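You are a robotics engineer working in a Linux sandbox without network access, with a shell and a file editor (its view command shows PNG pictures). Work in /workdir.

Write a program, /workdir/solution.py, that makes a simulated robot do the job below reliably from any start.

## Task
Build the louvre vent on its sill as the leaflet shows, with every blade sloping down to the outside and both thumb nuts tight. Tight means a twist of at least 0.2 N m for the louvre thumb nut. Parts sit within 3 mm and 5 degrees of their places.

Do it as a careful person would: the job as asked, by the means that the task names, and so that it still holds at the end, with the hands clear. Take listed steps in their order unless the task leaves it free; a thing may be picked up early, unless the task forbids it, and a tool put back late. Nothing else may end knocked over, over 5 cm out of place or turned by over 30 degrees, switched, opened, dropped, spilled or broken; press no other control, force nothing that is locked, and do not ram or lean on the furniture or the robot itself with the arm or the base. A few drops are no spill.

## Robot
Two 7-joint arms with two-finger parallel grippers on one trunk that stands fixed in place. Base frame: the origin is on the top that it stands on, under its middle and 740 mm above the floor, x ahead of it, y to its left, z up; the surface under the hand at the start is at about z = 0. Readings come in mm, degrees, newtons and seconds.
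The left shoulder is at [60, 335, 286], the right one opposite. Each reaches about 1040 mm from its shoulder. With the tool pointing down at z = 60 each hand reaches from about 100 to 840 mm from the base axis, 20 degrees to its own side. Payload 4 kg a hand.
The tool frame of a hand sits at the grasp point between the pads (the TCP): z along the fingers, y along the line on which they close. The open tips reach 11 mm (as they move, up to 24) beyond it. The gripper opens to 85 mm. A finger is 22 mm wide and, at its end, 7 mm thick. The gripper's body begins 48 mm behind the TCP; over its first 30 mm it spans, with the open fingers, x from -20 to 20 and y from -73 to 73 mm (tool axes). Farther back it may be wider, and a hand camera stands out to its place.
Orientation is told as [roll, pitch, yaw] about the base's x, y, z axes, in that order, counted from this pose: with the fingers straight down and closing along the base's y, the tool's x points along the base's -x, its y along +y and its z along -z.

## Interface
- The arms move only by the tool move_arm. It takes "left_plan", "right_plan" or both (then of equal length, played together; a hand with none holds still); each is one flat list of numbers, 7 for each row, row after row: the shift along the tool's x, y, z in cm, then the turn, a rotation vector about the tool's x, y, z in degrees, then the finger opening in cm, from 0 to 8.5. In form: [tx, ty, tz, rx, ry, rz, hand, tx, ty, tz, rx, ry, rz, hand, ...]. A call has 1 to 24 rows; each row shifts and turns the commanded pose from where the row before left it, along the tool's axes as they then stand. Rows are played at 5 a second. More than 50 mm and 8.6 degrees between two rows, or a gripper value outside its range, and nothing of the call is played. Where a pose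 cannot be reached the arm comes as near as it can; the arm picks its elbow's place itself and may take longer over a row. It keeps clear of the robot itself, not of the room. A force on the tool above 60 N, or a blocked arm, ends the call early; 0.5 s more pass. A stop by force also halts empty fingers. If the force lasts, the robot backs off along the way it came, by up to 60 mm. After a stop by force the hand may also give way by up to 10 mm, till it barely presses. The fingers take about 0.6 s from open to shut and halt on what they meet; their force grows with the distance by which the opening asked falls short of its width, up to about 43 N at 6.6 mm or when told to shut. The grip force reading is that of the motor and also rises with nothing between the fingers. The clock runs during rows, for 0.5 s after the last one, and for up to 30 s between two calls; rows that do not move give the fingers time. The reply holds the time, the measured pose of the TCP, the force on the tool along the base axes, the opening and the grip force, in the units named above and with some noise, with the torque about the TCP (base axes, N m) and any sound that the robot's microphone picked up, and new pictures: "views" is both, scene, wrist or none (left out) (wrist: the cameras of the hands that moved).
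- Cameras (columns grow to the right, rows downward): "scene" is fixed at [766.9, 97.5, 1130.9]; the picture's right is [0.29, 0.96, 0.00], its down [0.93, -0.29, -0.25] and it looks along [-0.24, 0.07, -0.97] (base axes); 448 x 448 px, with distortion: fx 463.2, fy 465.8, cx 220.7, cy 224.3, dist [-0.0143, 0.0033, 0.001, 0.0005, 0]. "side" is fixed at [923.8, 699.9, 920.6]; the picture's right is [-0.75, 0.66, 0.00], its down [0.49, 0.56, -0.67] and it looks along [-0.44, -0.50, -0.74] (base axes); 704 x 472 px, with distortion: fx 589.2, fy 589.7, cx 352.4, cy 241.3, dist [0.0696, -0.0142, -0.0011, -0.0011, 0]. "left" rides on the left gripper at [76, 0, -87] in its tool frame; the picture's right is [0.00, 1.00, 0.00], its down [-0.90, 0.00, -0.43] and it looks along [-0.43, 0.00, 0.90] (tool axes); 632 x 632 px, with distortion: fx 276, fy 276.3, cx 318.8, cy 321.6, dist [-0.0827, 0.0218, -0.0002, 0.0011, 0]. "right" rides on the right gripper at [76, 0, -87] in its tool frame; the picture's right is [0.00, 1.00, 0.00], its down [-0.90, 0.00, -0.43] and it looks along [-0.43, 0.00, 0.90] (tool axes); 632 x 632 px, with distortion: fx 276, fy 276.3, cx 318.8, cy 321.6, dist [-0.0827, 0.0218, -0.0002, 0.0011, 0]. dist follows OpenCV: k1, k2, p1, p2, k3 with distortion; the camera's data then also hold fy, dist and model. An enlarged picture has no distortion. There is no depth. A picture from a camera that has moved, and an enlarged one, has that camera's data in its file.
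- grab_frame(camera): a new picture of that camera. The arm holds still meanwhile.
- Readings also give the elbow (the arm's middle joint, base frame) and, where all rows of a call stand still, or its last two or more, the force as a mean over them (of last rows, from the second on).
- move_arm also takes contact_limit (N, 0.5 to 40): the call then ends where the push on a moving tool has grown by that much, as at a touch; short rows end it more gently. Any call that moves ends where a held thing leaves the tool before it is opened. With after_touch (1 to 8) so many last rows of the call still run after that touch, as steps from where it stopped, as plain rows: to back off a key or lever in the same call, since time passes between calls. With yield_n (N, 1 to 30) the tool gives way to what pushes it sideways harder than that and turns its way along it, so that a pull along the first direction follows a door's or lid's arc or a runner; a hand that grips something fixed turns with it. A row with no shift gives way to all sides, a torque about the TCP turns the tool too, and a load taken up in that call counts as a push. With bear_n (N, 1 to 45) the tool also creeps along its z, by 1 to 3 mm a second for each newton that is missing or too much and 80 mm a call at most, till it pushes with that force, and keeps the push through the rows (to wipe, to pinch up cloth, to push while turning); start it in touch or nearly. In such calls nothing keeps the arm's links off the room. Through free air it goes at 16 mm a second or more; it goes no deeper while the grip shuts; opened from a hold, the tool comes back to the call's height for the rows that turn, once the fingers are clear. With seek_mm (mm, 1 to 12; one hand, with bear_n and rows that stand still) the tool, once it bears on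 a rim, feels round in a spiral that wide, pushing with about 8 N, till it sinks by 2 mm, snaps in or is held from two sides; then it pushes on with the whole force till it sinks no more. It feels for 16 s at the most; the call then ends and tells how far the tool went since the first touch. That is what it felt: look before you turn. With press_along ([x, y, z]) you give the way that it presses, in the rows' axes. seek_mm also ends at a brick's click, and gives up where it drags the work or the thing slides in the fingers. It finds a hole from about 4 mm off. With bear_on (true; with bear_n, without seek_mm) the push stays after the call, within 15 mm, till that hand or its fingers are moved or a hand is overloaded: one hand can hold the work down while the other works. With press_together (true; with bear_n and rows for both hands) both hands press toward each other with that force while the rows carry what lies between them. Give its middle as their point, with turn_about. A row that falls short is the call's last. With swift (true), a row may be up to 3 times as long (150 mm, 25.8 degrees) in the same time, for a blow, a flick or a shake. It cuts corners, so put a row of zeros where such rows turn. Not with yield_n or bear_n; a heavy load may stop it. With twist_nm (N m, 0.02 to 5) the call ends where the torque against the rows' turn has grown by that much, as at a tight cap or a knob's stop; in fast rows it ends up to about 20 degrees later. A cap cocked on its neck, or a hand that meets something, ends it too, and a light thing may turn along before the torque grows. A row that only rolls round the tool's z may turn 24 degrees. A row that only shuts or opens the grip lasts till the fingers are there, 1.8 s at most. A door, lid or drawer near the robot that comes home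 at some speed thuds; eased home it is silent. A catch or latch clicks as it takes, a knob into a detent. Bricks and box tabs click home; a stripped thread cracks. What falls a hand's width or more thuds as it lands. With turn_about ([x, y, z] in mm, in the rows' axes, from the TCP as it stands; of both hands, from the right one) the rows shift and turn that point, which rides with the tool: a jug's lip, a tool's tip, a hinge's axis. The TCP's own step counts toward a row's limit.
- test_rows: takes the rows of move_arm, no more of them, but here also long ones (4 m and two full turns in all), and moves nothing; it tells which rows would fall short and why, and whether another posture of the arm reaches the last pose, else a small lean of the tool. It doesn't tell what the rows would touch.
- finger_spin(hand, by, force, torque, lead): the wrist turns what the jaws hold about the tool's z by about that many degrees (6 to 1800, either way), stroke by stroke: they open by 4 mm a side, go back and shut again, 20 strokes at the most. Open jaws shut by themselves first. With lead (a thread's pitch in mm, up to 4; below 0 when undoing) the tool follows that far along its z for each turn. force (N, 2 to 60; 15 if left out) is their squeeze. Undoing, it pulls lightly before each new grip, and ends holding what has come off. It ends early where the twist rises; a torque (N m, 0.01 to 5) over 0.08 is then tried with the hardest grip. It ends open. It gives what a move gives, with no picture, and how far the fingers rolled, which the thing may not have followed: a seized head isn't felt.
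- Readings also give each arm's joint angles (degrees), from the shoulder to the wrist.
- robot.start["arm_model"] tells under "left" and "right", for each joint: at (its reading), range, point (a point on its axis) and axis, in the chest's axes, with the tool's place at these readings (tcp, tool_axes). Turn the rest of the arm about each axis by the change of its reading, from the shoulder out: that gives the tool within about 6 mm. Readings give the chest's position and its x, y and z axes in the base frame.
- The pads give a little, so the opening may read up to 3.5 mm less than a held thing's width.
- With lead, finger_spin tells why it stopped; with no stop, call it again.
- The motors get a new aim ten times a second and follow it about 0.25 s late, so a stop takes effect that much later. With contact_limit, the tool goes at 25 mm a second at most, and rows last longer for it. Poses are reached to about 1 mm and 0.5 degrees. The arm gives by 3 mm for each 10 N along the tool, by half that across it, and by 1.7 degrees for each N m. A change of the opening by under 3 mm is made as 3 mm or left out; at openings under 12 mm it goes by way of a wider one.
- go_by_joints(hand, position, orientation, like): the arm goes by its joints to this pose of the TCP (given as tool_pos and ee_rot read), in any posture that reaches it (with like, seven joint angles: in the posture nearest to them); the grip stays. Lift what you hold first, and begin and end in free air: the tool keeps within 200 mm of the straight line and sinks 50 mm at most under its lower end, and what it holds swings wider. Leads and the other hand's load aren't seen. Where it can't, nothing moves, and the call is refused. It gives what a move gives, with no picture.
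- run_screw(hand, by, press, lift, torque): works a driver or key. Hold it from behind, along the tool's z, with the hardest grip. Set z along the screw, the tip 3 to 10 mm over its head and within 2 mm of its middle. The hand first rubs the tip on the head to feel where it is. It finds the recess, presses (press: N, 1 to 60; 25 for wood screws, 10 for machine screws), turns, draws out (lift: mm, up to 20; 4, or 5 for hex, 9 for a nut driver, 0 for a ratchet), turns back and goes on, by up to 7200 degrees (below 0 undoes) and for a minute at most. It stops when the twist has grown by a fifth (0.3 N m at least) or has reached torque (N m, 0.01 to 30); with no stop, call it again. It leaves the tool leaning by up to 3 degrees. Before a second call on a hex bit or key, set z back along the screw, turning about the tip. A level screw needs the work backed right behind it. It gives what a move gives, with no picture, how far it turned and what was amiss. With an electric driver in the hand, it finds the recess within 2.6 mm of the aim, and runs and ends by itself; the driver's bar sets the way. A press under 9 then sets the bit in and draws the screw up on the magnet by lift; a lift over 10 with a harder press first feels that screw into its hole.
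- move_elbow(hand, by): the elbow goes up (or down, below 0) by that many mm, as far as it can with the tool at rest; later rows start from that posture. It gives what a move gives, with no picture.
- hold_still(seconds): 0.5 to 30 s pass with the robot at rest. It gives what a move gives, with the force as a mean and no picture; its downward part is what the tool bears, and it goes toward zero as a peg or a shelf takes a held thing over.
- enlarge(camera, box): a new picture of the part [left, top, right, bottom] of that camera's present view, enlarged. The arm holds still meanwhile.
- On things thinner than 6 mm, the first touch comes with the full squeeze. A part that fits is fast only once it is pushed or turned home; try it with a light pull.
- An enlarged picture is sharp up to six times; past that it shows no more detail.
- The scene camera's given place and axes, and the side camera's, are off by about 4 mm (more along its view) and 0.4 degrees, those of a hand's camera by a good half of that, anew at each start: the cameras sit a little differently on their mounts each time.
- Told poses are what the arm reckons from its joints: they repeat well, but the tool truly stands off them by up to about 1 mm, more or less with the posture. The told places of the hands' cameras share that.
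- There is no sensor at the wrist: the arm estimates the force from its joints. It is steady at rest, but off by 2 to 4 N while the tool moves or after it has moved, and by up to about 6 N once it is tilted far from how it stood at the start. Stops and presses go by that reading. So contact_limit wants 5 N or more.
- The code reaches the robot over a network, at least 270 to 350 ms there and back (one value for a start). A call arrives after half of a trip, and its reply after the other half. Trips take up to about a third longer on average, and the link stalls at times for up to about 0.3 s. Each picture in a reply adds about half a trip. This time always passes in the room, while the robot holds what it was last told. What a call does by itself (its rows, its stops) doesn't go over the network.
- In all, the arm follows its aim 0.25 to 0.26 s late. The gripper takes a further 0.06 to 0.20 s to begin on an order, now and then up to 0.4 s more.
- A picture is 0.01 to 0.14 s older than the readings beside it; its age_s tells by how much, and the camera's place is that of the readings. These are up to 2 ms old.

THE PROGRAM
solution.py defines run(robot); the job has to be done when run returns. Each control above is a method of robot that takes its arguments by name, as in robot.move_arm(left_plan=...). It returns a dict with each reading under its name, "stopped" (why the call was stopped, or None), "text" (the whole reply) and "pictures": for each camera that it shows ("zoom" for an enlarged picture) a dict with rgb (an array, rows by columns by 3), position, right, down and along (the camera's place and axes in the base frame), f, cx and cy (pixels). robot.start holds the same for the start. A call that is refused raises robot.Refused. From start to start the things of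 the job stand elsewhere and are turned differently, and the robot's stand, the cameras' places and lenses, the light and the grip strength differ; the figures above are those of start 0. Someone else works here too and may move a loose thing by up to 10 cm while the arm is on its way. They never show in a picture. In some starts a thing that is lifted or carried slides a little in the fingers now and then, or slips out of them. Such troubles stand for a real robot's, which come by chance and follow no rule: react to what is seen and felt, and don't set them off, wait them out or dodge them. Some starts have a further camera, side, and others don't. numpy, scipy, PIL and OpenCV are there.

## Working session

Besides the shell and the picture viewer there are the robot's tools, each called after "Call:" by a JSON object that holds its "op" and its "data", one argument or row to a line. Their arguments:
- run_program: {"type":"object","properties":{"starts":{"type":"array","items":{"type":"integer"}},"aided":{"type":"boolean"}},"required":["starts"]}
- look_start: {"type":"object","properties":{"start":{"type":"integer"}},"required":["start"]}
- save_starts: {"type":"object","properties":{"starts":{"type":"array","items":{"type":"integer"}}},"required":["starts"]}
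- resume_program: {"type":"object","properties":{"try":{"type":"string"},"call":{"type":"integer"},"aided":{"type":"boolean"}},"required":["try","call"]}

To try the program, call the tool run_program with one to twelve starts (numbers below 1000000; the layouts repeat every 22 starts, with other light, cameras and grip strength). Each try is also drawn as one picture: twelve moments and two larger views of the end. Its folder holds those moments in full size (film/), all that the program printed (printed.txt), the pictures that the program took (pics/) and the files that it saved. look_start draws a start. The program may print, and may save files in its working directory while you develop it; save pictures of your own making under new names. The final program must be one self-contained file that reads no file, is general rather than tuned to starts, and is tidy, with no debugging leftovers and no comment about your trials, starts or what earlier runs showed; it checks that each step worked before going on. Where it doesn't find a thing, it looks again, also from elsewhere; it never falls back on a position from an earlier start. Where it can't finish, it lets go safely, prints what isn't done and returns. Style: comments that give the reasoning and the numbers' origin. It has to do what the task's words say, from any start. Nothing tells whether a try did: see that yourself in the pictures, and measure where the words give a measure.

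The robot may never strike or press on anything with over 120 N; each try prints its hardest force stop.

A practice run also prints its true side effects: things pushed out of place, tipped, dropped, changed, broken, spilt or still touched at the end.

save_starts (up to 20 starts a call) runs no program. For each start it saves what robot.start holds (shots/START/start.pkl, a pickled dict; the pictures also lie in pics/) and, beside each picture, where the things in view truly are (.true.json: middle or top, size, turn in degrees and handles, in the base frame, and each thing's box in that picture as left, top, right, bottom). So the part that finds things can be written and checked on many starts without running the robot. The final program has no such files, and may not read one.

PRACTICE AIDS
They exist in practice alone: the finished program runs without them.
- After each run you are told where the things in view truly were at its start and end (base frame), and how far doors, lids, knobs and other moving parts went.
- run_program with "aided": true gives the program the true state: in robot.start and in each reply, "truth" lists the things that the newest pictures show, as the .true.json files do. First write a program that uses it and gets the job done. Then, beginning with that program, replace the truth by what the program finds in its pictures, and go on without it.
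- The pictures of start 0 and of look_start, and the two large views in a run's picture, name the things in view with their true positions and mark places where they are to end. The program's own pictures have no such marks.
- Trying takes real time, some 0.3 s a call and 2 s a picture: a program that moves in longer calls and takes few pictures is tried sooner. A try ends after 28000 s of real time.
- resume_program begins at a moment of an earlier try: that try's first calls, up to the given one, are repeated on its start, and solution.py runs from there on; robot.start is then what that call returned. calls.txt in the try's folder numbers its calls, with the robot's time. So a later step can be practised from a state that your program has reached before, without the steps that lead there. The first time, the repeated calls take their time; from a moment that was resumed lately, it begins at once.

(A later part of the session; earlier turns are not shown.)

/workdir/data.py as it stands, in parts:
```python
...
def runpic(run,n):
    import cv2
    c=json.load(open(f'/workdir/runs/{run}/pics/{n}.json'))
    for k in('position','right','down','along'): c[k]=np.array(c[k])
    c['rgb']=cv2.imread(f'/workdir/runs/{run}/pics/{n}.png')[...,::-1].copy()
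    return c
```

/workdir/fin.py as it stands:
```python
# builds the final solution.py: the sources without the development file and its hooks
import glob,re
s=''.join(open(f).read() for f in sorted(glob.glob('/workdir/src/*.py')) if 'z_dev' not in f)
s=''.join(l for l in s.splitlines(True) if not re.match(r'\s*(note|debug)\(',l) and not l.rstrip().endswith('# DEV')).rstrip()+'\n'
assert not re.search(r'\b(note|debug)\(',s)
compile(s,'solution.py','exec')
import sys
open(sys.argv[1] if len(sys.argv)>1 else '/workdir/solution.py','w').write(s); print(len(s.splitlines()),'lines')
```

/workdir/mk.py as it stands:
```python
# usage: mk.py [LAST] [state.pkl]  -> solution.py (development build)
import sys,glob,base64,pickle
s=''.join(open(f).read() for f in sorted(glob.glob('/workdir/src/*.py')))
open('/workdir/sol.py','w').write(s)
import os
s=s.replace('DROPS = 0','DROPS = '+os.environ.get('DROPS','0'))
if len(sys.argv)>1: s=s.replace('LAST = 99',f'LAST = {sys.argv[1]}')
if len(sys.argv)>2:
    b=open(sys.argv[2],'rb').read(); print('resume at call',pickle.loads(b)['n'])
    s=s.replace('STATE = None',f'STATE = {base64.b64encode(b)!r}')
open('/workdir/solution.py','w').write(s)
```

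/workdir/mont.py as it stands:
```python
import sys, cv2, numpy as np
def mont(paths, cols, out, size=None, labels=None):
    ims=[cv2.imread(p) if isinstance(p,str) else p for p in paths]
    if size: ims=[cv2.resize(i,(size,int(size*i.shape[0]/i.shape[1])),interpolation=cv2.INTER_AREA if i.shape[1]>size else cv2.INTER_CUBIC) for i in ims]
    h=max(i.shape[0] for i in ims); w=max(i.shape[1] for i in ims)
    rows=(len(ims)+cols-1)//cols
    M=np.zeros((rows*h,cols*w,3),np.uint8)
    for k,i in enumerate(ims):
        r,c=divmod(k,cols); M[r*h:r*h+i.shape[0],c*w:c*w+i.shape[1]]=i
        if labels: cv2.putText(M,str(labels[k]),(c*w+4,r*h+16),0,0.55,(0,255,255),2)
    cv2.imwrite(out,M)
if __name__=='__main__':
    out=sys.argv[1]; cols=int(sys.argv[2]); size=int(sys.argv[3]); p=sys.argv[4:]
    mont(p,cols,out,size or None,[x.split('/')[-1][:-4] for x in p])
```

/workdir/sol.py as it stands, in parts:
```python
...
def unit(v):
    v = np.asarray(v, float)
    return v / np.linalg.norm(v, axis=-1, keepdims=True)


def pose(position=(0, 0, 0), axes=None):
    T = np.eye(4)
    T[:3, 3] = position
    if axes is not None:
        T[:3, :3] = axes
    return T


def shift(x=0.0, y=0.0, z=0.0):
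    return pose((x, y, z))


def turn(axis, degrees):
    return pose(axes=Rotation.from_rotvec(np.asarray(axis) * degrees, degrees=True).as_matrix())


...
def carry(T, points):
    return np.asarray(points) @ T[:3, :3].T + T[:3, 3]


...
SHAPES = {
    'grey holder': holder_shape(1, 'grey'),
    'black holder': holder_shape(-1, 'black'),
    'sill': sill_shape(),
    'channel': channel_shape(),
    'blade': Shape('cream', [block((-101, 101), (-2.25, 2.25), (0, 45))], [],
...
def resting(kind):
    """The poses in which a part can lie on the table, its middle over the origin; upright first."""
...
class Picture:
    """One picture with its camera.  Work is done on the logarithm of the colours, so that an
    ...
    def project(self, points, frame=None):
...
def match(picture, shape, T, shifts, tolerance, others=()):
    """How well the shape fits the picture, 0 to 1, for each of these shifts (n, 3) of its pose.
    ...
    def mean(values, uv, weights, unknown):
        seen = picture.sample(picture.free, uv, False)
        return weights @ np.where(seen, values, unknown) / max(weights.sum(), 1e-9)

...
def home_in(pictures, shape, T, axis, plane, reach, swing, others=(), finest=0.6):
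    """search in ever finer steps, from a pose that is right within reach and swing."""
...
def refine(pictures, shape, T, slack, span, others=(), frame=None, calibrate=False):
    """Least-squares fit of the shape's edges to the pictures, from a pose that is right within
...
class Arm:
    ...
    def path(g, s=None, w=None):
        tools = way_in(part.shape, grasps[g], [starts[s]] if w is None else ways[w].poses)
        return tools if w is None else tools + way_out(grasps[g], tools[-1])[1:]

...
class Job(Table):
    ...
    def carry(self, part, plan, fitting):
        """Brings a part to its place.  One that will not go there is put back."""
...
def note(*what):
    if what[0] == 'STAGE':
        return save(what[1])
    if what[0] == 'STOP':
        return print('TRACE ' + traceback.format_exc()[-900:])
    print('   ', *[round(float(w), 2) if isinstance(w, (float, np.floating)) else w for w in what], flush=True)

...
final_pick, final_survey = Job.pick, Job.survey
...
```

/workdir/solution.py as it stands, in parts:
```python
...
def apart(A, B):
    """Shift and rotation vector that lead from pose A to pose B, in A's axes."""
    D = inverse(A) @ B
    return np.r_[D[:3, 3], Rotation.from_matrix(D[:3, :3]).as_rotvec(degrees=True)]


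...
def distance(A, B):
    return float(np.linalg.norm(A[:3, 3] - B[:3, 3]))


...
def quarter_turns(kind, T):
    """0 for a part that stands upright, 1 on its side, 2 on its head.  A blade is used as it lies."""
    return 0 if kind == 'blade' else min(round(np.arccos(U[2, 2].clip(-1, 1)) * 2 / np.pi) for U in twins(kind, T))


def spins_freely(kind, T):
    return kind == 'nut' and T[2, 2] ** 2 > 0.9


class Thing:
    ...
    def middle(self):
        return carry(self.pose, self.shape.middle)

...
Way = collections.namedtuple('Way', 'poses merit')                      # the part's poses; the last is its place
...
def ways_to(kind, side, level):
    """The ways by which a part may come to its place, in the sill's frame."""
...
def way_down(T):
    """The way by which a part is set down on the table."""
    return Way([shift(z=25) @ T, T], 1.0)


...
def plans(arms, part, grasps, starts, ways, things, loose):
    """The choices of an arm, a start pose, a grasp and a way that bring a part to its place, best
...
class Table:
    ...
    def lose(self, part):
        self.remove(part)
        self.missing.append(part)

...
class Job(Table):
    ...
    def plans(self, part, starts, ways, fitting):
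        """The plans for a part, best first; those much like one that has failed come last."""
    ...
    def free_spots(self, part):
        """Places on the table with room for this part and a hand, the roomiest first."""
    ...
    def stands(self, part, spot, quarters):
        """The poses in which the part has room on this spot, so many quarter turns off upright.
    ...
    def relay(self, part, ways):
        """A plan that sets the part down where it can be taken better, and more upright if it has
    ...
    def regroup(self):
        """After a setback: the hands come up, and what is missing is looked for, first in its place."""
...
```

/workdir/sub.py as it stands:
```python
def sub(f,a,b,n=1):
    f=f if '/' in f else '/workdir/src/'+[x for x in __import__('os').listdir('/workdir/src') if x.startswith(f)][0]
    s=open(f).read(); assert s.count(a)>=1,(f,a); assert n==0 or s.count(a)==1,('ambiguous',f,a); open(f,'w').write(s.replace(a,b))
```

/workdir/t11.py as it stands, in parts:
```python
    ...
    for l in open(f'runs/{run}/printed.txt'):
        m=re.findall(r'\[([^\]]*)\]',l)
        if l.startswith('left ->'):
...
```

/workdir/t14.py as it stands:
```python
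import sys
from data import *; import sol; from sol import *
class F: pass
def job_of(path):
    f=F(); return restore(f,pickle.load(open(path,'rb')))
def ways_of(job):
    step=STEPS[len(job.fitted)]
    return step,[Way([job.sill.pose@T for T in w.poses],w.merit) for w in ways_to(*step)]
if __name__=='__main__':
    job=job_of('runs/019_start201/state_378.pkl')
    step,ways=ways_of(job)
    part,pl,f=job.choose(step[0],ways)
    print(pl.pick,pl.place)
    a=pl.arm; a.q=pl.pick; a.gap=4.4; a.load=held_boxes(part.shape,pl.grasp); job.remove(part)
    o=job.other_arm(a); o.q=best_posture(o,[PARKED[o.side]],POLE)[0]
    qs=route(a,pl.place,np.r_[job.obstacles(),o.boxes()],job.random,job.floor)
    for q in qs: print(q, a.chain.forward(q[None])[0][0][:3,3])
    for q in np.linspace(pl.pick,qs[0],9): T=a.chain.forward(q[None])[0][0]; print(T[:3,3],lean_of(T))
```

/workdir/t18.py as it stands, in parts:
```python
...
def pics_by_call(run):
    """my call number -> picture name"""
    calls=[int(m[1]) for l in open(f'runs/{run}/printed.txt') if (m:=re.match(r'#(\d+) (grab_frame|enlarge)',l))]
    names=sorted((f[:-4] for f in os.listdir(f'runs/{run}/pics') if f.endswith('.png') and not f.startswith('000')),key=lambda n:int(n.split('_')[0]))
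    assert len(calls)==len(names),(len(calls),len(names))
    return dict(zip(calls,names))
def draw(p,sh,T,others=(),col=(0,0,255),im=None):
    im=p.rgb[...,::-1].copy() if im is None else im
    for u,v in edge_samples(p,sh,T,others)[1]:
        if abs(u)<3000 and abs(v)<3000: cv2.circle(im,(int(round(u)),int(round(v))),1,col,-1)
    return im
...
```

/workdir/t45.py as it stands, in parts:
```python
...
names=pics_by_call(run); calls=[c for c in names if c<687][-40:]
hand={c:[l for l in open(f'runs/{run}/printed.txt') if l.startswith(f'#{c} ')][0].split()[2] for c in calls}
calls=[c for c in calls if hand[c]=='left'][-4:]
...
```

```bash
cd /workdir && python3 mk.py >/dev/null; cp final_0250.py solution.py; grep -H "identify nut" runs/0*/printed.txt | cut -c1-190; cat data.py | head -30; grep -n "def picture" -A28 src/d_arm.py
```

```text
runs/021_start248/printed.txt:    identify nut [0.63, 0.19, 0.29] [  20.  -174.8    0.     0.     0.     0. ]
runs/021_start257/printed.txt:    identify nut [0.39, 0.17, 0.42] [ 654.63 -256.94   16.      0.    180.      0.  ]
runs/021_start257/printed.txt:    identify nut [0.37, 0.19, 0.41] [ 654.33 -257.     16.      0.    180.      0.  ]
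runs/021_start257/printed.txt:    identify nut [0.38, 0.17, 0.39] [ 654.49 -257.01   16.      0.    180.      0.  ]
runs/021_start257/printed.txt:    identify nut [0.38, 0.18, 0.4] [ 654.4 -257.    16.     0.   180.     0. ]
runs/021_start257/printed.txt:    identify nut [0.39, 0.17, 0.4] [ 654.69 -256.94   16.      0.    180.      0.  ]
runs/021_start257/printed.txt:    identify nut [0.39, 0.19, 0.39] [ 654.33 -256.4    16.      0.    180.      0.  ]
runs/021_start257/printed.txt:    identify nut [0.39, 0.18, 0.41] [ 654.63 -257.01   16.      0.    180.      0.  ]
runs/021_start257/printed.txt:    identify nut [0.38, 0.18, 0.39] [ 654.33 -256.4    16.      0.    180.      0.  ]
runs/021_start257/printed.txt:    identify nut [0.37, 0.17, 0.41] [ 654.63 -256.94   16.      0.    180.      0.  ]
runs/021_start257/printed.txt:    identify nut [0.38, 0.17, 0.4] [ 654.93 -257.     16.      0.    180.      0.  ]
runs/021_start257/printed.txt:    identify nut [0.38, 0.17, 0.41] [ 654.69 -256.94   16.      0.    180.      0.  ]
runs/021_start257/printed.txt:    identify nut [0.38, 0.17, 0.38] [ 654.6 -257.     0.     0.     0.     0. ]
runs/021_start257/printed.txt:    identify nut [0.39, 0.16, 0.42] [ 654.49 -257.01   16.      0.    180.      0.  ]
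runs/021_start257/printed.txt:    identify nut [0.38, 0.16, 0.37] [ 654. -257.    0.    0.    0.    0.]
runs/021_start257/printed.txt:    identify nut [0.38, 0.19, 0.4] [ 654.63 -256.94   16.      0.    180.      0.  ]
runs/021_start257/printed.txt:    identify nut [0.37, 0.18, 0.41] [ 654.33 -257.     16.      0.    180.      0.  ]
runs/022_start330/printed.txt:    identify nut [0.56, 0.17, 0.24, 0.52, 0.51, 0.51, 0.51, 0.5, 0.25, 0.51] 0.55 [ 380.96 -114.44    8.  ] [1. 0. 0.] [0. 0. 1.]
runs/022_start330/printed.txt:    identify nut [0.55, 0.17, 0.2, 0.54, 0.53, 0.52, 0.52, 0.25, 0.17, 0.54] 0.58 [ 509.07 -137.35    8.  ] [1. 0. 0.] [0. 0. 1.]
runs/022_start331/printed.txt:    identify nut [0.35, 0.15, 0.35, 0.29, 0.28, 0.14, 0.34] 0.42 [ 667.42 -320.96    8.  ] [1. 0. 0.] [0. 0. 1.]
runs/022_start331/printed.txt:    identify nut [0.08, 0.12, 0.06, 0.04] 0.28 [526.16 -33.3   13.6 ] [-0. -0. -1.] [-0.67 -0.75  0.  ]
runs/022_start331/printed.txt:    identify nut [0.35, 0.15, 0.36, 0.3, 0.29, 0.28, 0.33] 0.48 [ 668.53 -321.      8.  ] [-1.  0. -0.] [ 0.  0. -1.]
runs/022_start332/printed.txt:    identify nut [0.48, 0.21, 0.2, 0.51, 0.51, 0.51, 0.5, 0.5, 0.27, 0.5] 0.55 [ 484.84 -328.39    9.19] [ 1.   -0.09  0.01] [-0.01 -0.01  1.  ]
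runs/022_start335/printed.txt:    identify nut [0.64, 0.16, 0.25, 0.6, 0.6, 0.6, 0.6, 0.59, 0.3, 0.61] 0.69 [ 638.24 -258.22    8.  ] [1. 0. 0.] [0. 0. 1.]
runs/022_start342/printed.txt:    identify nut [0.6, 0.17, 0.21, 0.59, 0.58, 0.57, 0.57, 0.57, 0.26, 0.57] 0.64 [ 436.72 -162.4     8.  ] [1. 0. 0.] [0. 0. 1.]
runs/022_start344/printed.txt:    identify nut [0.55, 0.18, 0.23, 0.52, 0.51, 0.51, 0.51, 0.51, 0.5, 0.52] 0.5 [ 712.88 -291.09    8.  ] [1. 0. 0.] [0. 0. 1.]
runs/026_start457/printed.txt:    identify nut [0.52, 0.15, 0.24, 0.49, 0.48, 0.48, 0.48, 0.48, 0.47, 0.47] 0.59 [ 624.69 -373.14    8.  ] [1. 0. 0.] [0. 0. 1.]
runs/027_start661/printed.txt:    identify nut [0.55, 0.19, 0.25] 0.55 [ 572.46 -412.15    8.  ] [1. 0. 0.] [0. 0. 1.]
runs/027_start664/printed.txt:    identify nut [0.6, 0.16, 0.21, 0.25] 0.71 [ 537.02 -272.01    8.  ] [1. 0. 0.] [0. 0. 1.]
runs/031_start887/printed.txt:    identify nut [0.06, 0.07, 0.04, 0.01] 0.19 [340.87  56.6   13.6 ] [ 0.  0. -1.] [0.44 0.9  0.  ]
runs/031_start887/printed.txt:    identify nut [0.06, 0.07, 0.04, 0.01] 0.24 [340.94  56.8   13.6 ] [ 0.  0. -1.] [0.45 0.89 0.  ]
runs/032_start887/printed.txt:    identify nut [0.05, 0.08, 0.04, 0.01] 0.25 [341.01  56.57  13.6 ] [ 0.  0. -1.] [0.48 0.88 0.  ]
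runs/032_start887/printed.txt:    identify nut [0.19, 0.43, 0.19, 0.13] 0.51 [716.  632.   13.6] [ 0. -0. -1.] [ 0.75 -0.66  0.  ]
runs/032_start887/printed.txt:    identify nut [0.19, 0.42, 0.19, 0.14, 0.13] 0.57 [716.2  631.58  13.6 ] [ 0. -0. -1.] [ 0.75 -0.66  0.  ]
import json,glob,pickle,os,numpy as np
STARTS=sorted(int(d) for d in os.listdir('/workdir/shots'))
def load(i):
    s=pickle.load(open(f'/workdir/shots/{i}/start.pkl','rb')); T={}
    for f in glob.glob(f'/workdir/shots/{i}/pics/*.true.json'):
        for t in json.load(open(f))['things']: T[(t['name'],tuple(t['centre']))]=t
    return s,list(T.values())
def runpic(run,n):
    import cv2
    c=json.load(open(f'/workdir/runs/{run}/pics/{n}.json'))
    for k in('position','right','down','along'): c[k]=np.array(c[k])
    c['rgb']=cv2.imread(f'/workdir/runs/{run}/pics/{n}.png')[...,::-1].copy()
    return c
179:    def picture(self, around=None):
180-        """A new picture from the hand's camera; with around, an enlargement that takes in these points."""
181-        if around is None:
182-            reply = self.robot.grab_frame(camera=self.name)
183-        else:
184-            uv = self.lens.project(around, self.tool @ CAMERA).clip(0, self.lens.size)
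185-            half = np.clip(np.ptp(uv, axis=0).max() / 2 + 12, 53, self.lens.size.min() / 2)    # 53: six times
186-            middle = np.clip((uv.min(0) + uv.max(0)) / 2, half, self.lens.size - half)
187-            reply = self.robot.enlarge(camera=self.name, box=[int(v) for v in np.r_[middle - half, middle + half]])
188-        picture = Picture(reply['pictures'][self.name if around is None else 'zoom'], self.wood, self.fix)
189-        self.wood = picture.wood if self.wood is None else self.wood
190-        # The tool's readings and the camera's told place differ by about a millimetre that changes
191-        # slowly with the posture.  Things are placed by pictures, so the camera's word holds.
192-        change = pose(carry(picture.told, -CAMERA[:3, 3] @ CAMERA[:3, :3]) - self.tool[:3, 3])
193-        self.offset, self.tool, self.aim = change @ self.offset, change @ self.tool, change @ self.aim
194-        return picture
195-
196-    def settle(self):
197-        """In free air, what the arm is off its aim by stays the same over a short way: so the next
198-        move is reckoned from where it truly is."""
199-        self.aim = self.tool
200-
201-    def boxes(self):
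202-        """The arm as an obstacle for the other one."""
203-        T, middles, radii = self.chain.balls(self.q[None])
204-        links = [box(*(m[:, None] + [-r, r])) for m, r in zip(middles[0], radii + 10)]
205-        return np.r_[links, move_boxes(T[0], np.r_[hand_boxes(round(self.gap)), self.load])]
206-
207-    def link_clearance(self, q, obstacles, floor=0.0):
```

```bash
cd /workdir && grep -H "DEV nut\|DEV dropped the nut" runs/0*/printed.txt | grep -v "\] " | cut -c1-200 | head -40; grep -h "DEV nut" runs/0*/printed.txt | sort -u | head -20 | cut -c1-160; echo; grep -v "^#" runs/032_start887/printed.txt | grep -n "nut" | cut -c1-170 | head -30; echo; grep -v "^#" runs/022_start331/printed.txt | grep -n "nut\|setback" | cut -c1-170 | head -20
```

```text
runs/022_start330/printed.txt:setback: DEV dropped the nut from 88 at [ 494. -139.  106.]
runs/022_start330/printed.txt:DEV nut stands at [ 509. -137.    8.]
runs/022_start331/printed.txt:setback: DEV dropped the nut from 92 at [ 741. -305.  100.]
runs/022_start332/printed.txt:setback: DEV dropped the nut from 65 at [ 497. -336.   82.]
runs/022_start332/printed.txt:DEV nut stands at [ 485. -328.    9.]
runs/022_start335/printed.txt:setback: DEV dropped the nut from 60 at [ 643. -256.   71.]
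runs/022_start335/printed.txt:DEV nut stands at [ 638. -258.    8.]
runs/022_start342/printed.txt:setback: DEV dropped the nut from 56 at [ 450. -163.   73.]
runs/022_start342/printed.txt:DEV nut stands at [ 437. -162.    8.]
runs/022_start344/printed.txt:setback: DEV dropped the nut from 84 at [ 716. -273.  103.]
runs/022_start344/printed.txt:DEV nut stands at [ 713. -291.    8.]
DEV nut lies [ 218. -190.   14.] z-axis [-1.   -0.01 -0.  ]; relay (np.float64(0.59), 26.4)
DEV nut lies [ 220. -180.   14.] z-axis [-1.  0.  0.]; relay (np.float64(0.56), 26.4)
DEV nut lies [ 669. -321.    8.] z-axis [ 0.  0. -1.]; relay (np.float64(0.12), 26.4)
DEV nut stands at [ 437. -162.    8.]
DEV nut stands at [ 485. -328.    9.]
DEV nut stands at [ 509. -137.    8.]
DEV nut stands at [ 638. -258.    8.]
DEV nut stands at [ 713. -291.    8.]
[127] DEV nut stands at [ 509. -137.    8.]
[133] DEV nut lies [ 669. -321.    8.] z-axis [ 0.  0. -1.]; relay (np.float64(0.12), 26.4)
[150] DEV nut lies [ 220. -180.   14.] z-axis [-1.  0.  0.]; relay (np.float64(0.56), 26.4)
[157] DEV nut lies [ 220. -180.   14.] z-axis [-1.  0.  0.]; relay (np.float64(0.56), 26.4)
[178] DEV nut lies [ 218. -190.   14.] z-axis [-1.   -0.01 -0.  ]; relay (np.float64(0.59), 26.4)
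[70] DEV nut stands at [ 638. -258.    8.]
[90] DEV nut stands at [ 485. -328.    9.]
[98] DEV nut stands at [ 713. -291.    8.]
[99] DEV nut stands at [ 437. -162.    8.]

2:    hunt nut [(0.16, [336.0, 63.0, 8.0]), (0.15, [363.0, 55.0, 8.0]), (0.18, [329.0, 64.0, 14.0]), (0.17, [360.0, 47.0, 14.0]), (0.27, [340.0, 70.0, 15.0]), (0.27, [341
3:    identify nut [0.05, 0.08, 0.04, 0.01] 0.25 [341.01  56.57  13.6 ] [ 0.  0. -1.] [0.48 0.88 0.  ]
4:    hunt nut [(0.31, [971.0, -636.0, 8.0]), (0.28, [719.0, 633.0, 8.0]), (0.39, [716.0, 632.0, 14.0]), (0.24, [964.0, -634.0, 14.0]), (0.3, [977.0, -645.0, 8.0]), (0.26
5:    identify nut [0.19, 0.43, 0.19, 0.13] 0.51 [716.  632.   13.6] [ 0. -0. -1.] [ 0.75 -0.66  0.  ]
7:    PLAN ('nut', -1, 0) nut False left 0.54 lean 30.0 30.0 [716.  632.   13.6]
8:    locate nut 0.32 0.78 [ 0.   -0.75 -0.32  0.66  0.   -0.  ]
9:    locate nut 0.52 0.49 [-0.   -0.49  0.14 -0.03 -0.    0.  ]
10:setback: the nut is not where it was
12:    hunt nut [(0.39, [718.0, 630.0, 8.0]), (0.19, [858.0, 832.0, 8.0]), (0.43, [716.0, 632.0, 14.0]), (0.2, [800.0, 782.0, 14.0]), (0.33, [719.0, 631.0, 8.0]), (0.18, 
13:    identify nut [0.19, 0.42, 0.19, 0.14, 0.13] 0.57 [716.2  631.58  13.6 ] [ 0. -0. -1.] [ 0.75 -0.66  0.  ]
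15:    PLAN ('nut', -1, 0) nut False left 0.54 lean 30.0 30.0 [716.2  631.58  13.6 ]
16:    locate nut 0.32 0.88 [ 0.   -0.2  -0.94  0.67  0.   -0.  ]
17:    locate nut 0.53 0.53 [0.   0.6  0.03 2.26 0.   0.  ]
18:    held nut 5 0.92 [-1.42  1.17  2.02 -0.08 -0.8  -0.19]
21:    PLAN ('nut', -1, 0) nut False left 0.64 lean 45.0 45.0 [500.  320.   13.6]
22:    locate nut 0.58 0.77 [ 0.    0.53  2.23 -2.06  0.   -0.  ]
23:    locate nut 0.62 0.75 [ 0.   -0.65 -1.2  -1.91  0.   -0.  ]
24:    held nut 5 0.99 [ 0.14  1.35 -1.14 -0.1   0.45  0.07]
27:    PLAN ('nut', -1, 0) nut True left 1.0 lean 0.0 0.0 [500. 320.   8.]
28:    locate nut 0.5 0.87 [ 1.09  2.61 -0.   -0.    0.   -0.  ]
29:    locate nut 0.63 0.83 [ 0.62 -0.22  0.   -0.   -0.    0.  ]
31:    held nut 5 0.98 [-0.35  1.15 -0.54 -0.09 -0.09  0.  ]
34:    seated nut 0.76 0.85 [ 0.99 -1.04 -1.89 -0.72 -1.4   0.  ]
37:    nut 0.98 [ 0.44  0.57  0.48  0.   -0.    0.  ]
41:    nut 0.93 [ 0.91  0.76 -0.41  0.    0.   -0.  ]
45:    nut 0.99 [-0.08  0.76 -0.02  0.   -0.    0.  ]
48:[748] setback: the nut is not where it was wall 1503 cpu 83 MB 230

11:    nut [0.68, 0.58, 0.2]
27:    locate nut 0.61 0.94 [ 0.16  0.29  0.    0.   -0.   -0.  ]
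28:    locate nut 0.56 0.97 [ 0.24 -0.21  0.   -0.    0.    0.  ]
30:    locate nut 0.57 1.0 [ 0.02 -0.77 -0.   -0.   -0.   -0.  ]
31:    locate nut 0.69 0.96 [-0.59  1.04  0.    0.    0.    0.  ]
32:setback: DEV dropped the nut from 92 at [ 741. -305.  100.]
34:    hunt nut [(0.63, [667.0, -321.0, 8.0]), (0.36, [532.0, -33.0, 14.0]), (0.34, [666.0, -323.0, 14.0]), (0.57, [667.0, -320.0, 8.0])]
35:    identify nut [0.35, 0.15, 0.35, 0.29, 0.28, 0.14, 0.34] 0.42 [ 667.42 -320.96    8.  ] [1. 0. 0.] [0. 0. 1.]
36:    identify nut [0.08, 0.12, 0.06, 0.04] 0.28 [526.16 -33.3   13.6 ] [-0. -0. -1.] [-0.67 -0.75  0.  ]
37:    hunt nut [(0.53, [667.0, -321.0, 8.0]), (0.27, [666.0, -321.0, 14.0]), (0.17, [433.0, 57.0, 14.0]), (0.51, [668.0, -322.0, 8.0])]
38:    identify nut [0.35, 0.15, 0.36, 0.3, 0.29, 0.28, 0.33] 0.48 [ 668.53 -321.      8.  ] [-1.  0. -0.] [ 0.  0. -1.]
40:DEV nut lies [ 669. -321.    8.] z-axis [ 0.  0. -1.]; relay (np.float64(0.12), 26.4)
41:    locate nut 0.47 0.86 [-0.24 -0.2   0.   -0.    0.    0.  ]
42:    locate nut 0.58 0.76 [-0.12 -0.05  0.   -0.    0.   -0.  ]
43:    held nut 0.91 [ 1.08  0.49 -1.18 -0.08 -0.51 -0.05]
47:DEV nut lies [ 220. -180.   14.] z-axis [-1.  0.  0.]; relay (np.float64(0.56), 26.4)
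49:setback: the left arm was stopped on its way: the arm fell short
52:DEV nut lies [ 220. -180.   14.] z-axis [-1.  0.  0.]; relay (np.float64(0.56), 26.4)
55:    locate nut 0.38 0.79 [ 0.    9.65  1.04 -3.63  0.   -0.  ]
56:    locate nut 0.71 0.87 [ 0.    0.44  1.2   2.95 -0.   -0.  ]
```

```bash
cd /workdir && cat > t55.py <<'E'
# nut upright or on its head: groups of close views
from t18 import *
import sol; sol.debug=sol.note=lambda *a:None
import glob
sh=SHAPES['nut']
def P(run,n):
    f=glob.glob(f'runs/{run}/pics/{n:03d}_*.png')[0]
    return runpic(run,os.path.basename(f)[:-4])
def wood(run,side):
    f=sorted(glob.glob(f'runs/{run}/pics/0[0-4]?_{side}.png'))[1]
    return Picture(runpic(run,os.path.basename(f)[:-4])).wood
def meet(ps,z):
    c=[]
    for p in ps:
        d=p.frame[:3,:3]@np.r_[(p.size/2-p.centre)/p.focal,1]; c.append(p.eye+d*(z-p.eye[2])/d[2])
    return np.mean(c,0)
if __name__=='__main__':
    run='035_start1128'; ims=[]
    for g in ((637,639,641,643),(663,665,667,669),(685,688,690,692)):
        ps=[Picture(P(run,n),wood(run,'right')) for n in g]; c=meet(ps,8)*[1,1,0]
        for k in (0,2):
            s,T=home_in(ps,sh,pose(c)@resting('nut')[k],Z,(X,Y),14,0)
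            per=[home_in([p],sh,T,Z,(X,Y),3,0,finest=0.3) for p in ps]
            print(g,k,round(s,2),[round(x,2) for x,_ in per],[round(refine([p],sh,U,(1,1,0,0,0,0),1)[1],2) for p,(_,U) in zip(ps,per)],T[:3,3].round(1))
            if g[0]==637:
                for p,(_,U) in zip(ps,per):
                    im=draw(p,sh,U); u=p.project(carry(U,sh.middle)); ims.append(cv2.resize(cv2.getRectSubPix(im,(200,200),tuple(map(float,u))),(350,350)))
    cv2.imwrite('v/a.png',np.vstack([np.hstack(ims[:4]),np.hstack(ims[4:])]))
E
python3 t55.py
```

```text
(637, 639, 641, 643) 0 0.27 [0.55, 0.54, 0.49, 0.57] [0.72, 0.67, 0.66, 0.66] [113.9 -86.1   0. ]
(637, 639, 641, 643) 2 0.3 [0.46, 0.59, 0.51, 0.46] [0.95, 0.9, 0.85, 0.96] [115.1 -86.1  16. ]
(663, 665, 667, 669) 0 0.27 [0.55, 0.52, 0.51, 0.58] [0.65, 0.61, 0.56, 0.62] [113.9 -86.5   0. ]
(663, 665, 667, 669) 2 0.29 [0.48, 0.58, 0.5, 0.47] [0.96, 0.84, 0.86, 0.93] [114.9 -85.9  16. ]
(685, 688, 690, 692) 0 0.29 [0.56, 0.54, 0.52, 0.57] [0.65, 0.59, 0.62, 0.69] [114.2 -86.1   0. ]
(685, 688, 690, 692) 2 0.3 [0.46, 0.57, 0.51, 0.46] [0.96, 0.89, 0.84, 0.96] [115.1 -86.4  16. ]
```

View /workdir/v/a.png

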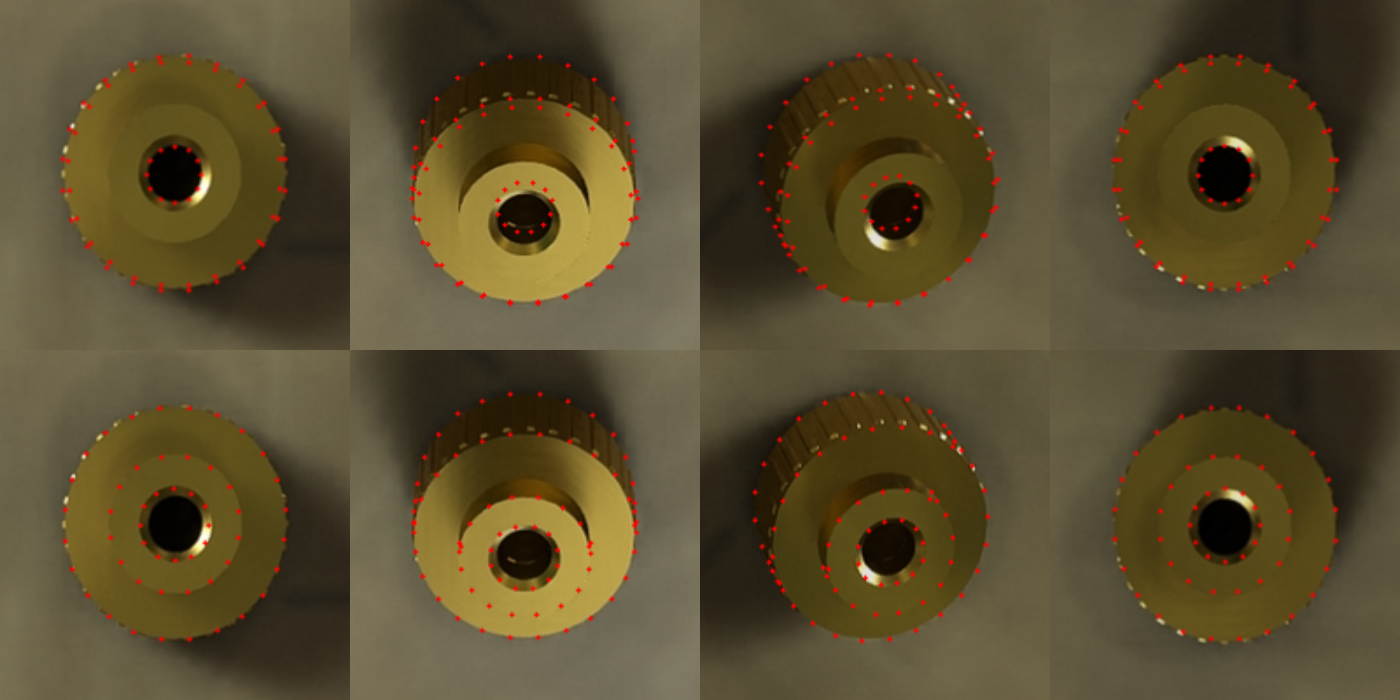

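```bash
cd /workdir && cat > t56.py <<'E'
from t55 import *
def shares(ps,T):
    out=[]
    for U in (T, T@pose(sh.middle)@turn(X,180)@pose(-sh.middle)):
        out.append([refine([p],sh,home_in([p],sh,U,Z,(X,Y),4,0,finest=0.3)[1],(1,1,0,0,0,0),1)[1] for p in ps])
    return np.array(out)
ims=[]
for run in ['021_start248','021_start257','022_start330','022_start331','022_start332','022_start335','022_start342','022_start344','026_start457','027_start661','027_start664']:
    names=pics_by_call(run); last=[]; n=0
    for l in open(f'runs/{run}/printed.txt'):
        if m:=re.match(r'#(\d+) (enlarge|grab_frame) (\w+)',l): last=(last+[(int(m[1]),m[3])]) if m[2]=='enlarge' else []
        if 'identify nut' in l:
            v=[float(x) for x in re.findall(r'\[([^\]]*)\]',l)[1].split()[:3]]
            g=last[-4:]; last=[]
            if v[2] in (13.6,) or not g or n>=3: continue
            n+=1
            ps=[Picture(runpic(run,names[k]),wood(run,s)) for k,s in g]
            s=shares(ps,shift(v[0],v[1]))
            print(run,len(ims),'up',s[0].round(2),'head',s[1].round(2),'diff',round((s[0]-s[1]).mean(),2),'lean',[round(np.degrees(np.arccos(unit(p.eye-np.r_[v[:2],0])[2]))) for p in ps],flush=True)
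            p=ps[1]; im=cv2.resize(cv2.getRectSubPix(p.rgb[...,::-1].copy(),(220,220),tuple(map(float,p.project(np.r_[v[:2],8])))),(180,180)); cv2.putText(im,str(len(ims)),(4,16),0,0.55,(0,0,255),2); ims.append(im)
ims+=[ims[0]*0]*(-len(ims)%8)
cv2.imwrite('v/a.png',np.vstack([np.hstack(ims[i:i+8]) for i in range(0,len(ims),8)]))
E
python3 t56.py
```

```text
021_start248 0 up [0.97 0.83 0.7 ] head [0.45 0.46 0.42] diff 0.39 lean [1, 28, 27]
021_start257 1 up [0.62 0.59 0.57] head [0.89 0.86 0.84] diff -0.27 lean [0, 28, 27]
021_start257 2 up [0.62 0.64 0.55] head [0.93 0.87 0.86] diff -0.29 lean [0, 28, 27]
021_start257 3 up [0.62 0.62 0.58] head [0.93 0.86 0.88] diff -0.28 lean [0, 28, 27]
022_start330 4 up [0.83 0.76 0.84 0.84] head [0.47 0.53 0.59 0.45] diff 0.31 lean [0, 28, 28, 0]
022_start330 5 up [0.81 0.76 0.95 0.93] head [0.47 0.49 0.56 0.56] diff 0.35 lean [0, 28, 27, 28]
022_start331 6 up [0.6  0.63 0.57 0.66] head [0.89 0.84 0.86 0.87] diff -0.25 lean [0, 28, 27, 0]
022_start331 7 up [0.62 0.57 0.59 0.68] head [0.91 0.86 0.84 0.87] diff -0.26 lean [0, 28, 28, 0]
022_start332 8 up [0.81 0.82 0.86 0.85] head [0.37 0.44 0.45 0.53] diff 0.39 lean [0, 27, 27, 27]
022_start335 9 up [0.9  0.95 0.94 0.91] head [0.39 0.51 0.56 0.3 ] diff 0.48 lean [0, 28, 27, 0]
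022_start342 10 up [0.69 0.83 0.64 0.62] head [0.49 0.48 0.52 0.43] diff 0.22 lean [0, 27, 28, 27]
022_start344 11 up [1.   0.85 0.93 0.99] head [0.34 0.46 0.55 0.36] diff 0.51 lean [0, 27, 27, 0]
026_start457 12 up [0.84 0.89 0.92 0.94] head [0.38 0.44 0.51 0.34] diff 0.48 lean [0, 27, 27, 0]
027_start661 13 up [0.55 0.59 0.68 0.51] head [0.49 0.55 0.59 0.49] diff 0.05 lean [0, 28, 27, 28]
027_start664 14 up [0.61 0.75 0.81 0.67] head [0.49 0.58 0.58 0.6 ] diff 0.15 lean [0, 27, 27, 27]
```

View /workdir/v/a.png

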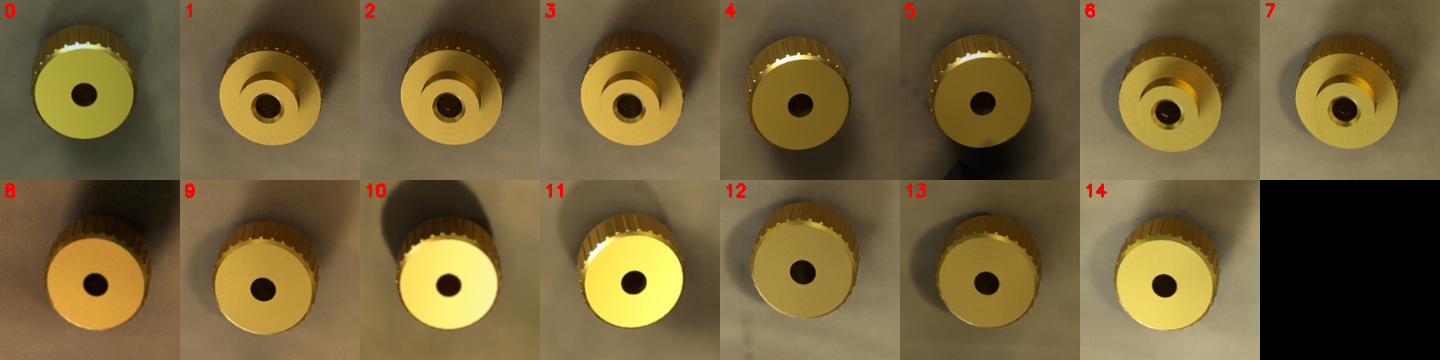

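```bash
cd /workdir && sed -i 's/(1,1,0,0,0,0),1)\[1\] for p in ps\])/SL,SP)[1] for p in ps])/; s/^def shares/SL=eval(sys.argv[1]); SP=float(sys.argv[2])\ndef shares/' t56.py && for a in "(1,1,4,0,0,0) 1" "(2,2,5,0,0,0) 2"; do echo $a; python3 t56.py $a | cut -d' ' -f1-40 | sed 's/lean.*//'; done
```

```text
(1,1,4,0,0,0) 1
021_start248 0 up [0.99 0.85 0.69] head [0.41 0.47 0.39] diff 0.42 
021_start257 1 up [0.71 0.6  0.61] head [0.87 0.86 0.8 ] diff -0.2 
021_start257 2 up [0.71 0.69 0.55] head [0.95 0.87 0.8 ] diff -0.23 
021_start257 3 up [0.71 0.62 0.63] head [0.93 0.87 0.81] diff -0.22 
022_start330 4 up [0.97 0.9  0.95 1.  ] head [0.39 0.52 0.58 0.35] diff 0.5 
022_start330 5 up [0.97 0.9  0.96 0.95] head [0.41 0.55 0.56 0.58] diff 0.42 
022_start331 6 up [0.71 0.74 0.72 0.71] head [0.89 0.86 0.84 0.89] diff -0.15 
022_start331 7 up [0.71 0.74 0.68 0.71] head [0.91 0.86 0.81 0.84] diff -0.15 
022_start332 8 up [0.93 0.83 0.85 0.89] head [0.36 0.46 0.48 0.53] diff 0.42 
022_start335 9 up [0.99 0.92 0.96 1.  ] head [0.4  0.55 0.55 0.41] diff 0.49 
022_start342 10 up [0.99 0.88 0.84 0.77] head [0.41 0.49 0.5  0.43] diff 0.41 
022_start344 11 up [0.98 0.86 0.93 0.99] head [0.38 0.49 0.55 0.43] diff 0.48 
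026_start457 12 up [0.99 0.9  0.92 0.96] head [0.36 0.54 0.52 0.39] diff 0.49 
027_start661 13 up [0.91 0.94 0.99 0.93] head [0.38 0.54 0.59 0.57] diff 0.42 
027_start664 14 up [0.98 0.97 0.97 0.96] head [0.38 0.58 0.58 0.58] diff 0.44 
(2,2,5,0,0,0) 2
021_start248 0 up [0.99 0.85 0.74] head [0.41 0.49 0.44] diff 0.41 
021_start257 1 up [0.71 0.64 0.54] head [0.87 0.86 0.78] diff -0.21 
021_start257 2 up [0.71 0.65 0.6 ] head [0.95 0.87 0.79] diff -0.21 
021_start257 3 up [0.71 0.65 0.6 ] head [0.93 0.87 0.81] diff -0.22 
022_start330 4 up [0.97 0.88 0.95 1.  ] head [0.41 0.54 0.58 0.39] diff 0.47 
022_start330 5 up [0.97 0.93 0.95 0.94] head [0.37 0.55 0.57 0.57] diff 0.44 
022_start331 6 up [0.71 0.73 0.72 0.71] head [0.89 0.86 0.84 0.89] diff -0.16 
022_start331 7 up [0.71 0.73 0.67 0.71] head [0.91 0.86 0.81 0.84] diff -0.15 
022_start332 8 up [0.93 0.81 0.82 0.88] head [0.36 0.46 0.46 0.56] diff 0.4 
022_start335 9 up [0.99 0.92 0.94 1.  ] head [0.4  0.55 0.53 0.43] diff 0.48 
022_start342 10 up [0.98 0.88 0.82 0.77] head [0.39 0.49 0.49 0.43] diff 0.41 
022_start344 11 up [0.98 0.85 0.93 0.99] head [0.38 0.48 0.55 0.43] diff 0.48 
026_start457 12 up [0.99 0.92 0.92 0.96] head [0.34 0.59 0.55 0.39] diff 0.48 
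027_start661 13 up [0.91 0.93 0.99 0.93] head [0.38 0.54 0.59 0.59] diff 0.41 
027_start664 14 up [0.98 0.93 0.97 0.91] head [0.38 0.56 0.6  0.57] diff 0.42 
```

```bash
cd /workdir && cp -r src src_bak_0500 && cat > e1.py <<'E'
from sub import sub
sub('c_', '''def can_rest(shape, T, things):''', '''def way_up(pictures, T, others):
    """A nut that lies on a face: this pose or the one turned over, and the share of its edges found.
    The collar is too faint for match to tell them apart.  But with each picture fitted by itself,
    the right pose has over four fifths of its edges found, the wrong one under three quarters."""
    shape, fits = SHAPES['nut'], []
    for U in (T, T @ pose(shape.middle) @ turn(X, 180) @ pose(-shape.middle)):
        starts = [home_in([p], shape, U, Z, (X, Y), 4, 0, others, 0.3)[1] for p in pictures]
        fits.append((U, np.mean([refine([p], shape, S, (1, 1, 4, 0, 0, 0), 1, others)[1] for p, S in zip(pictures, starts)])))
    note('way up', [(round(U[2, 2]), round(s, 2)) for U, s in fits])
    return max(fits, key=lambda f: f[1])


def can_rest(shape, T, things):''')
sub('f_', '''        share = refine(pictures, shape, T, (0.5,) * 6, 2, others)[1]
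''', '''        share = refine(pictures, shape, T, (0.5,) * 6, 2, others)[1]
        if spins_freely(part.kind, T):
            T, share = way_up(pictures, T, others)
''')
sub('z_', '''def survey(self):
    final_survey(self)
''', '''FLIP = 0
def flip_test(self):
    dice = np.random.default_rng(int(abs(self.robot.start['left_tool_pos'][0]) * 10))
    ways = [Way([self.sill.pose @ T for T in w.poses], w.merit) for w in ways_to('nut', 1, 0)]
    nuts = [t for t in self.loose if t.kind == 'nut']; part = nuts[dice.integers(len(nuts))]; setback = False; down = False
    for k in range(16):
        note('STAGE', self)
        try:
            q = quarter_turns('nut', part.pose)
            if setback or part in self.missing: setback = False; self.regroup()
            elif not down and q == 2:
                down = True; print(f'DEV nut is on its head at {part.middle().round()}'); part.pose = pose(part.middle() * [1, 1, 0] + [9, 7, 0]); self.lose(part)
                if FLIP == 2: self.regroup(); return print(f'DEV nut seen with z-axis {part.pose[:3, 2].round(2)}')
            elif not down:
                spots = self.free_spots(part); best = None
                for spot in [spots[i] for i in dice.permutation(len(spots))]:
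                    plan = next(self.plans(part, [part.pose], [way_down(T) for T in self.stands(part, spot, q + 1)], False), None)
                    if plan and plan.merit > 0.15: best = plan; break
                if not best:
                    for spot in spots:
                        plan = next(self.plans(part, [part.pose], [way_down(T) for T in self.stands(part, spot, q)], False), None)
                        if plan and distance(plan.way.poses[-1], part.pose) > 30: best = plan; break
                if not best: return print('DEV no flip')
                self.carry(part, best, False)
            elif q == 0:
                self.lose(part); self.regroup(); return print(f'DEV nut stands at {part.middle().round()} z-axis {part.pose[:3, 2].round(2)}')
            else:
                plan = self.relay(part, ways)
                print(f'DEV nut lies {part.middle().round()} z-axis {part.pose[:3, 2].round(2)}; relay {plan and round(float(plan.merit), 2)}')
                if not plan: return
                self.carry(part, plan, False)
        except Trouble as trouble:
            print(f'setback: {trouble}'); setback = True

def survey(self):
    final_survey(self)
    if FLIP: flip_test(self)
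''')
E
python3 e1.py && sed -i "s/^if len(sys.argv)>1: s=/s=s.replace('FLIP = 0','FLIP = '+os.environ.get('FLIP','0'))\nif len(sys.argv)>1: s=/" mk.py && FLIP=1 python3 mk.py 0 && grep -n "^FLIP\|^LAST" solution.py && cat > t57.py <<'E'
from t55 import *
run='035_start1128'
for g in ((637,639,641,643),(663,665,667,669),(685,688,690,692)):
    ps=[Picture(P(run,n),wood(run,'right')) for n in g]
    T,s=way_up(ps,shift(114,-86),()); print(T[:3,2].round(),T[:3,3],round(s,2))
E
python3 t57.py
```

```text
2456:LAST = 0
2489:FLIP = 1
[ 0. -0. -1.] [114. -86.  16.] 0.91
[ 0. -0. -1.] [114. -86.  16.] 0.9
[ 0. -0. -1.] [114. -86.  16.] 0.91
```

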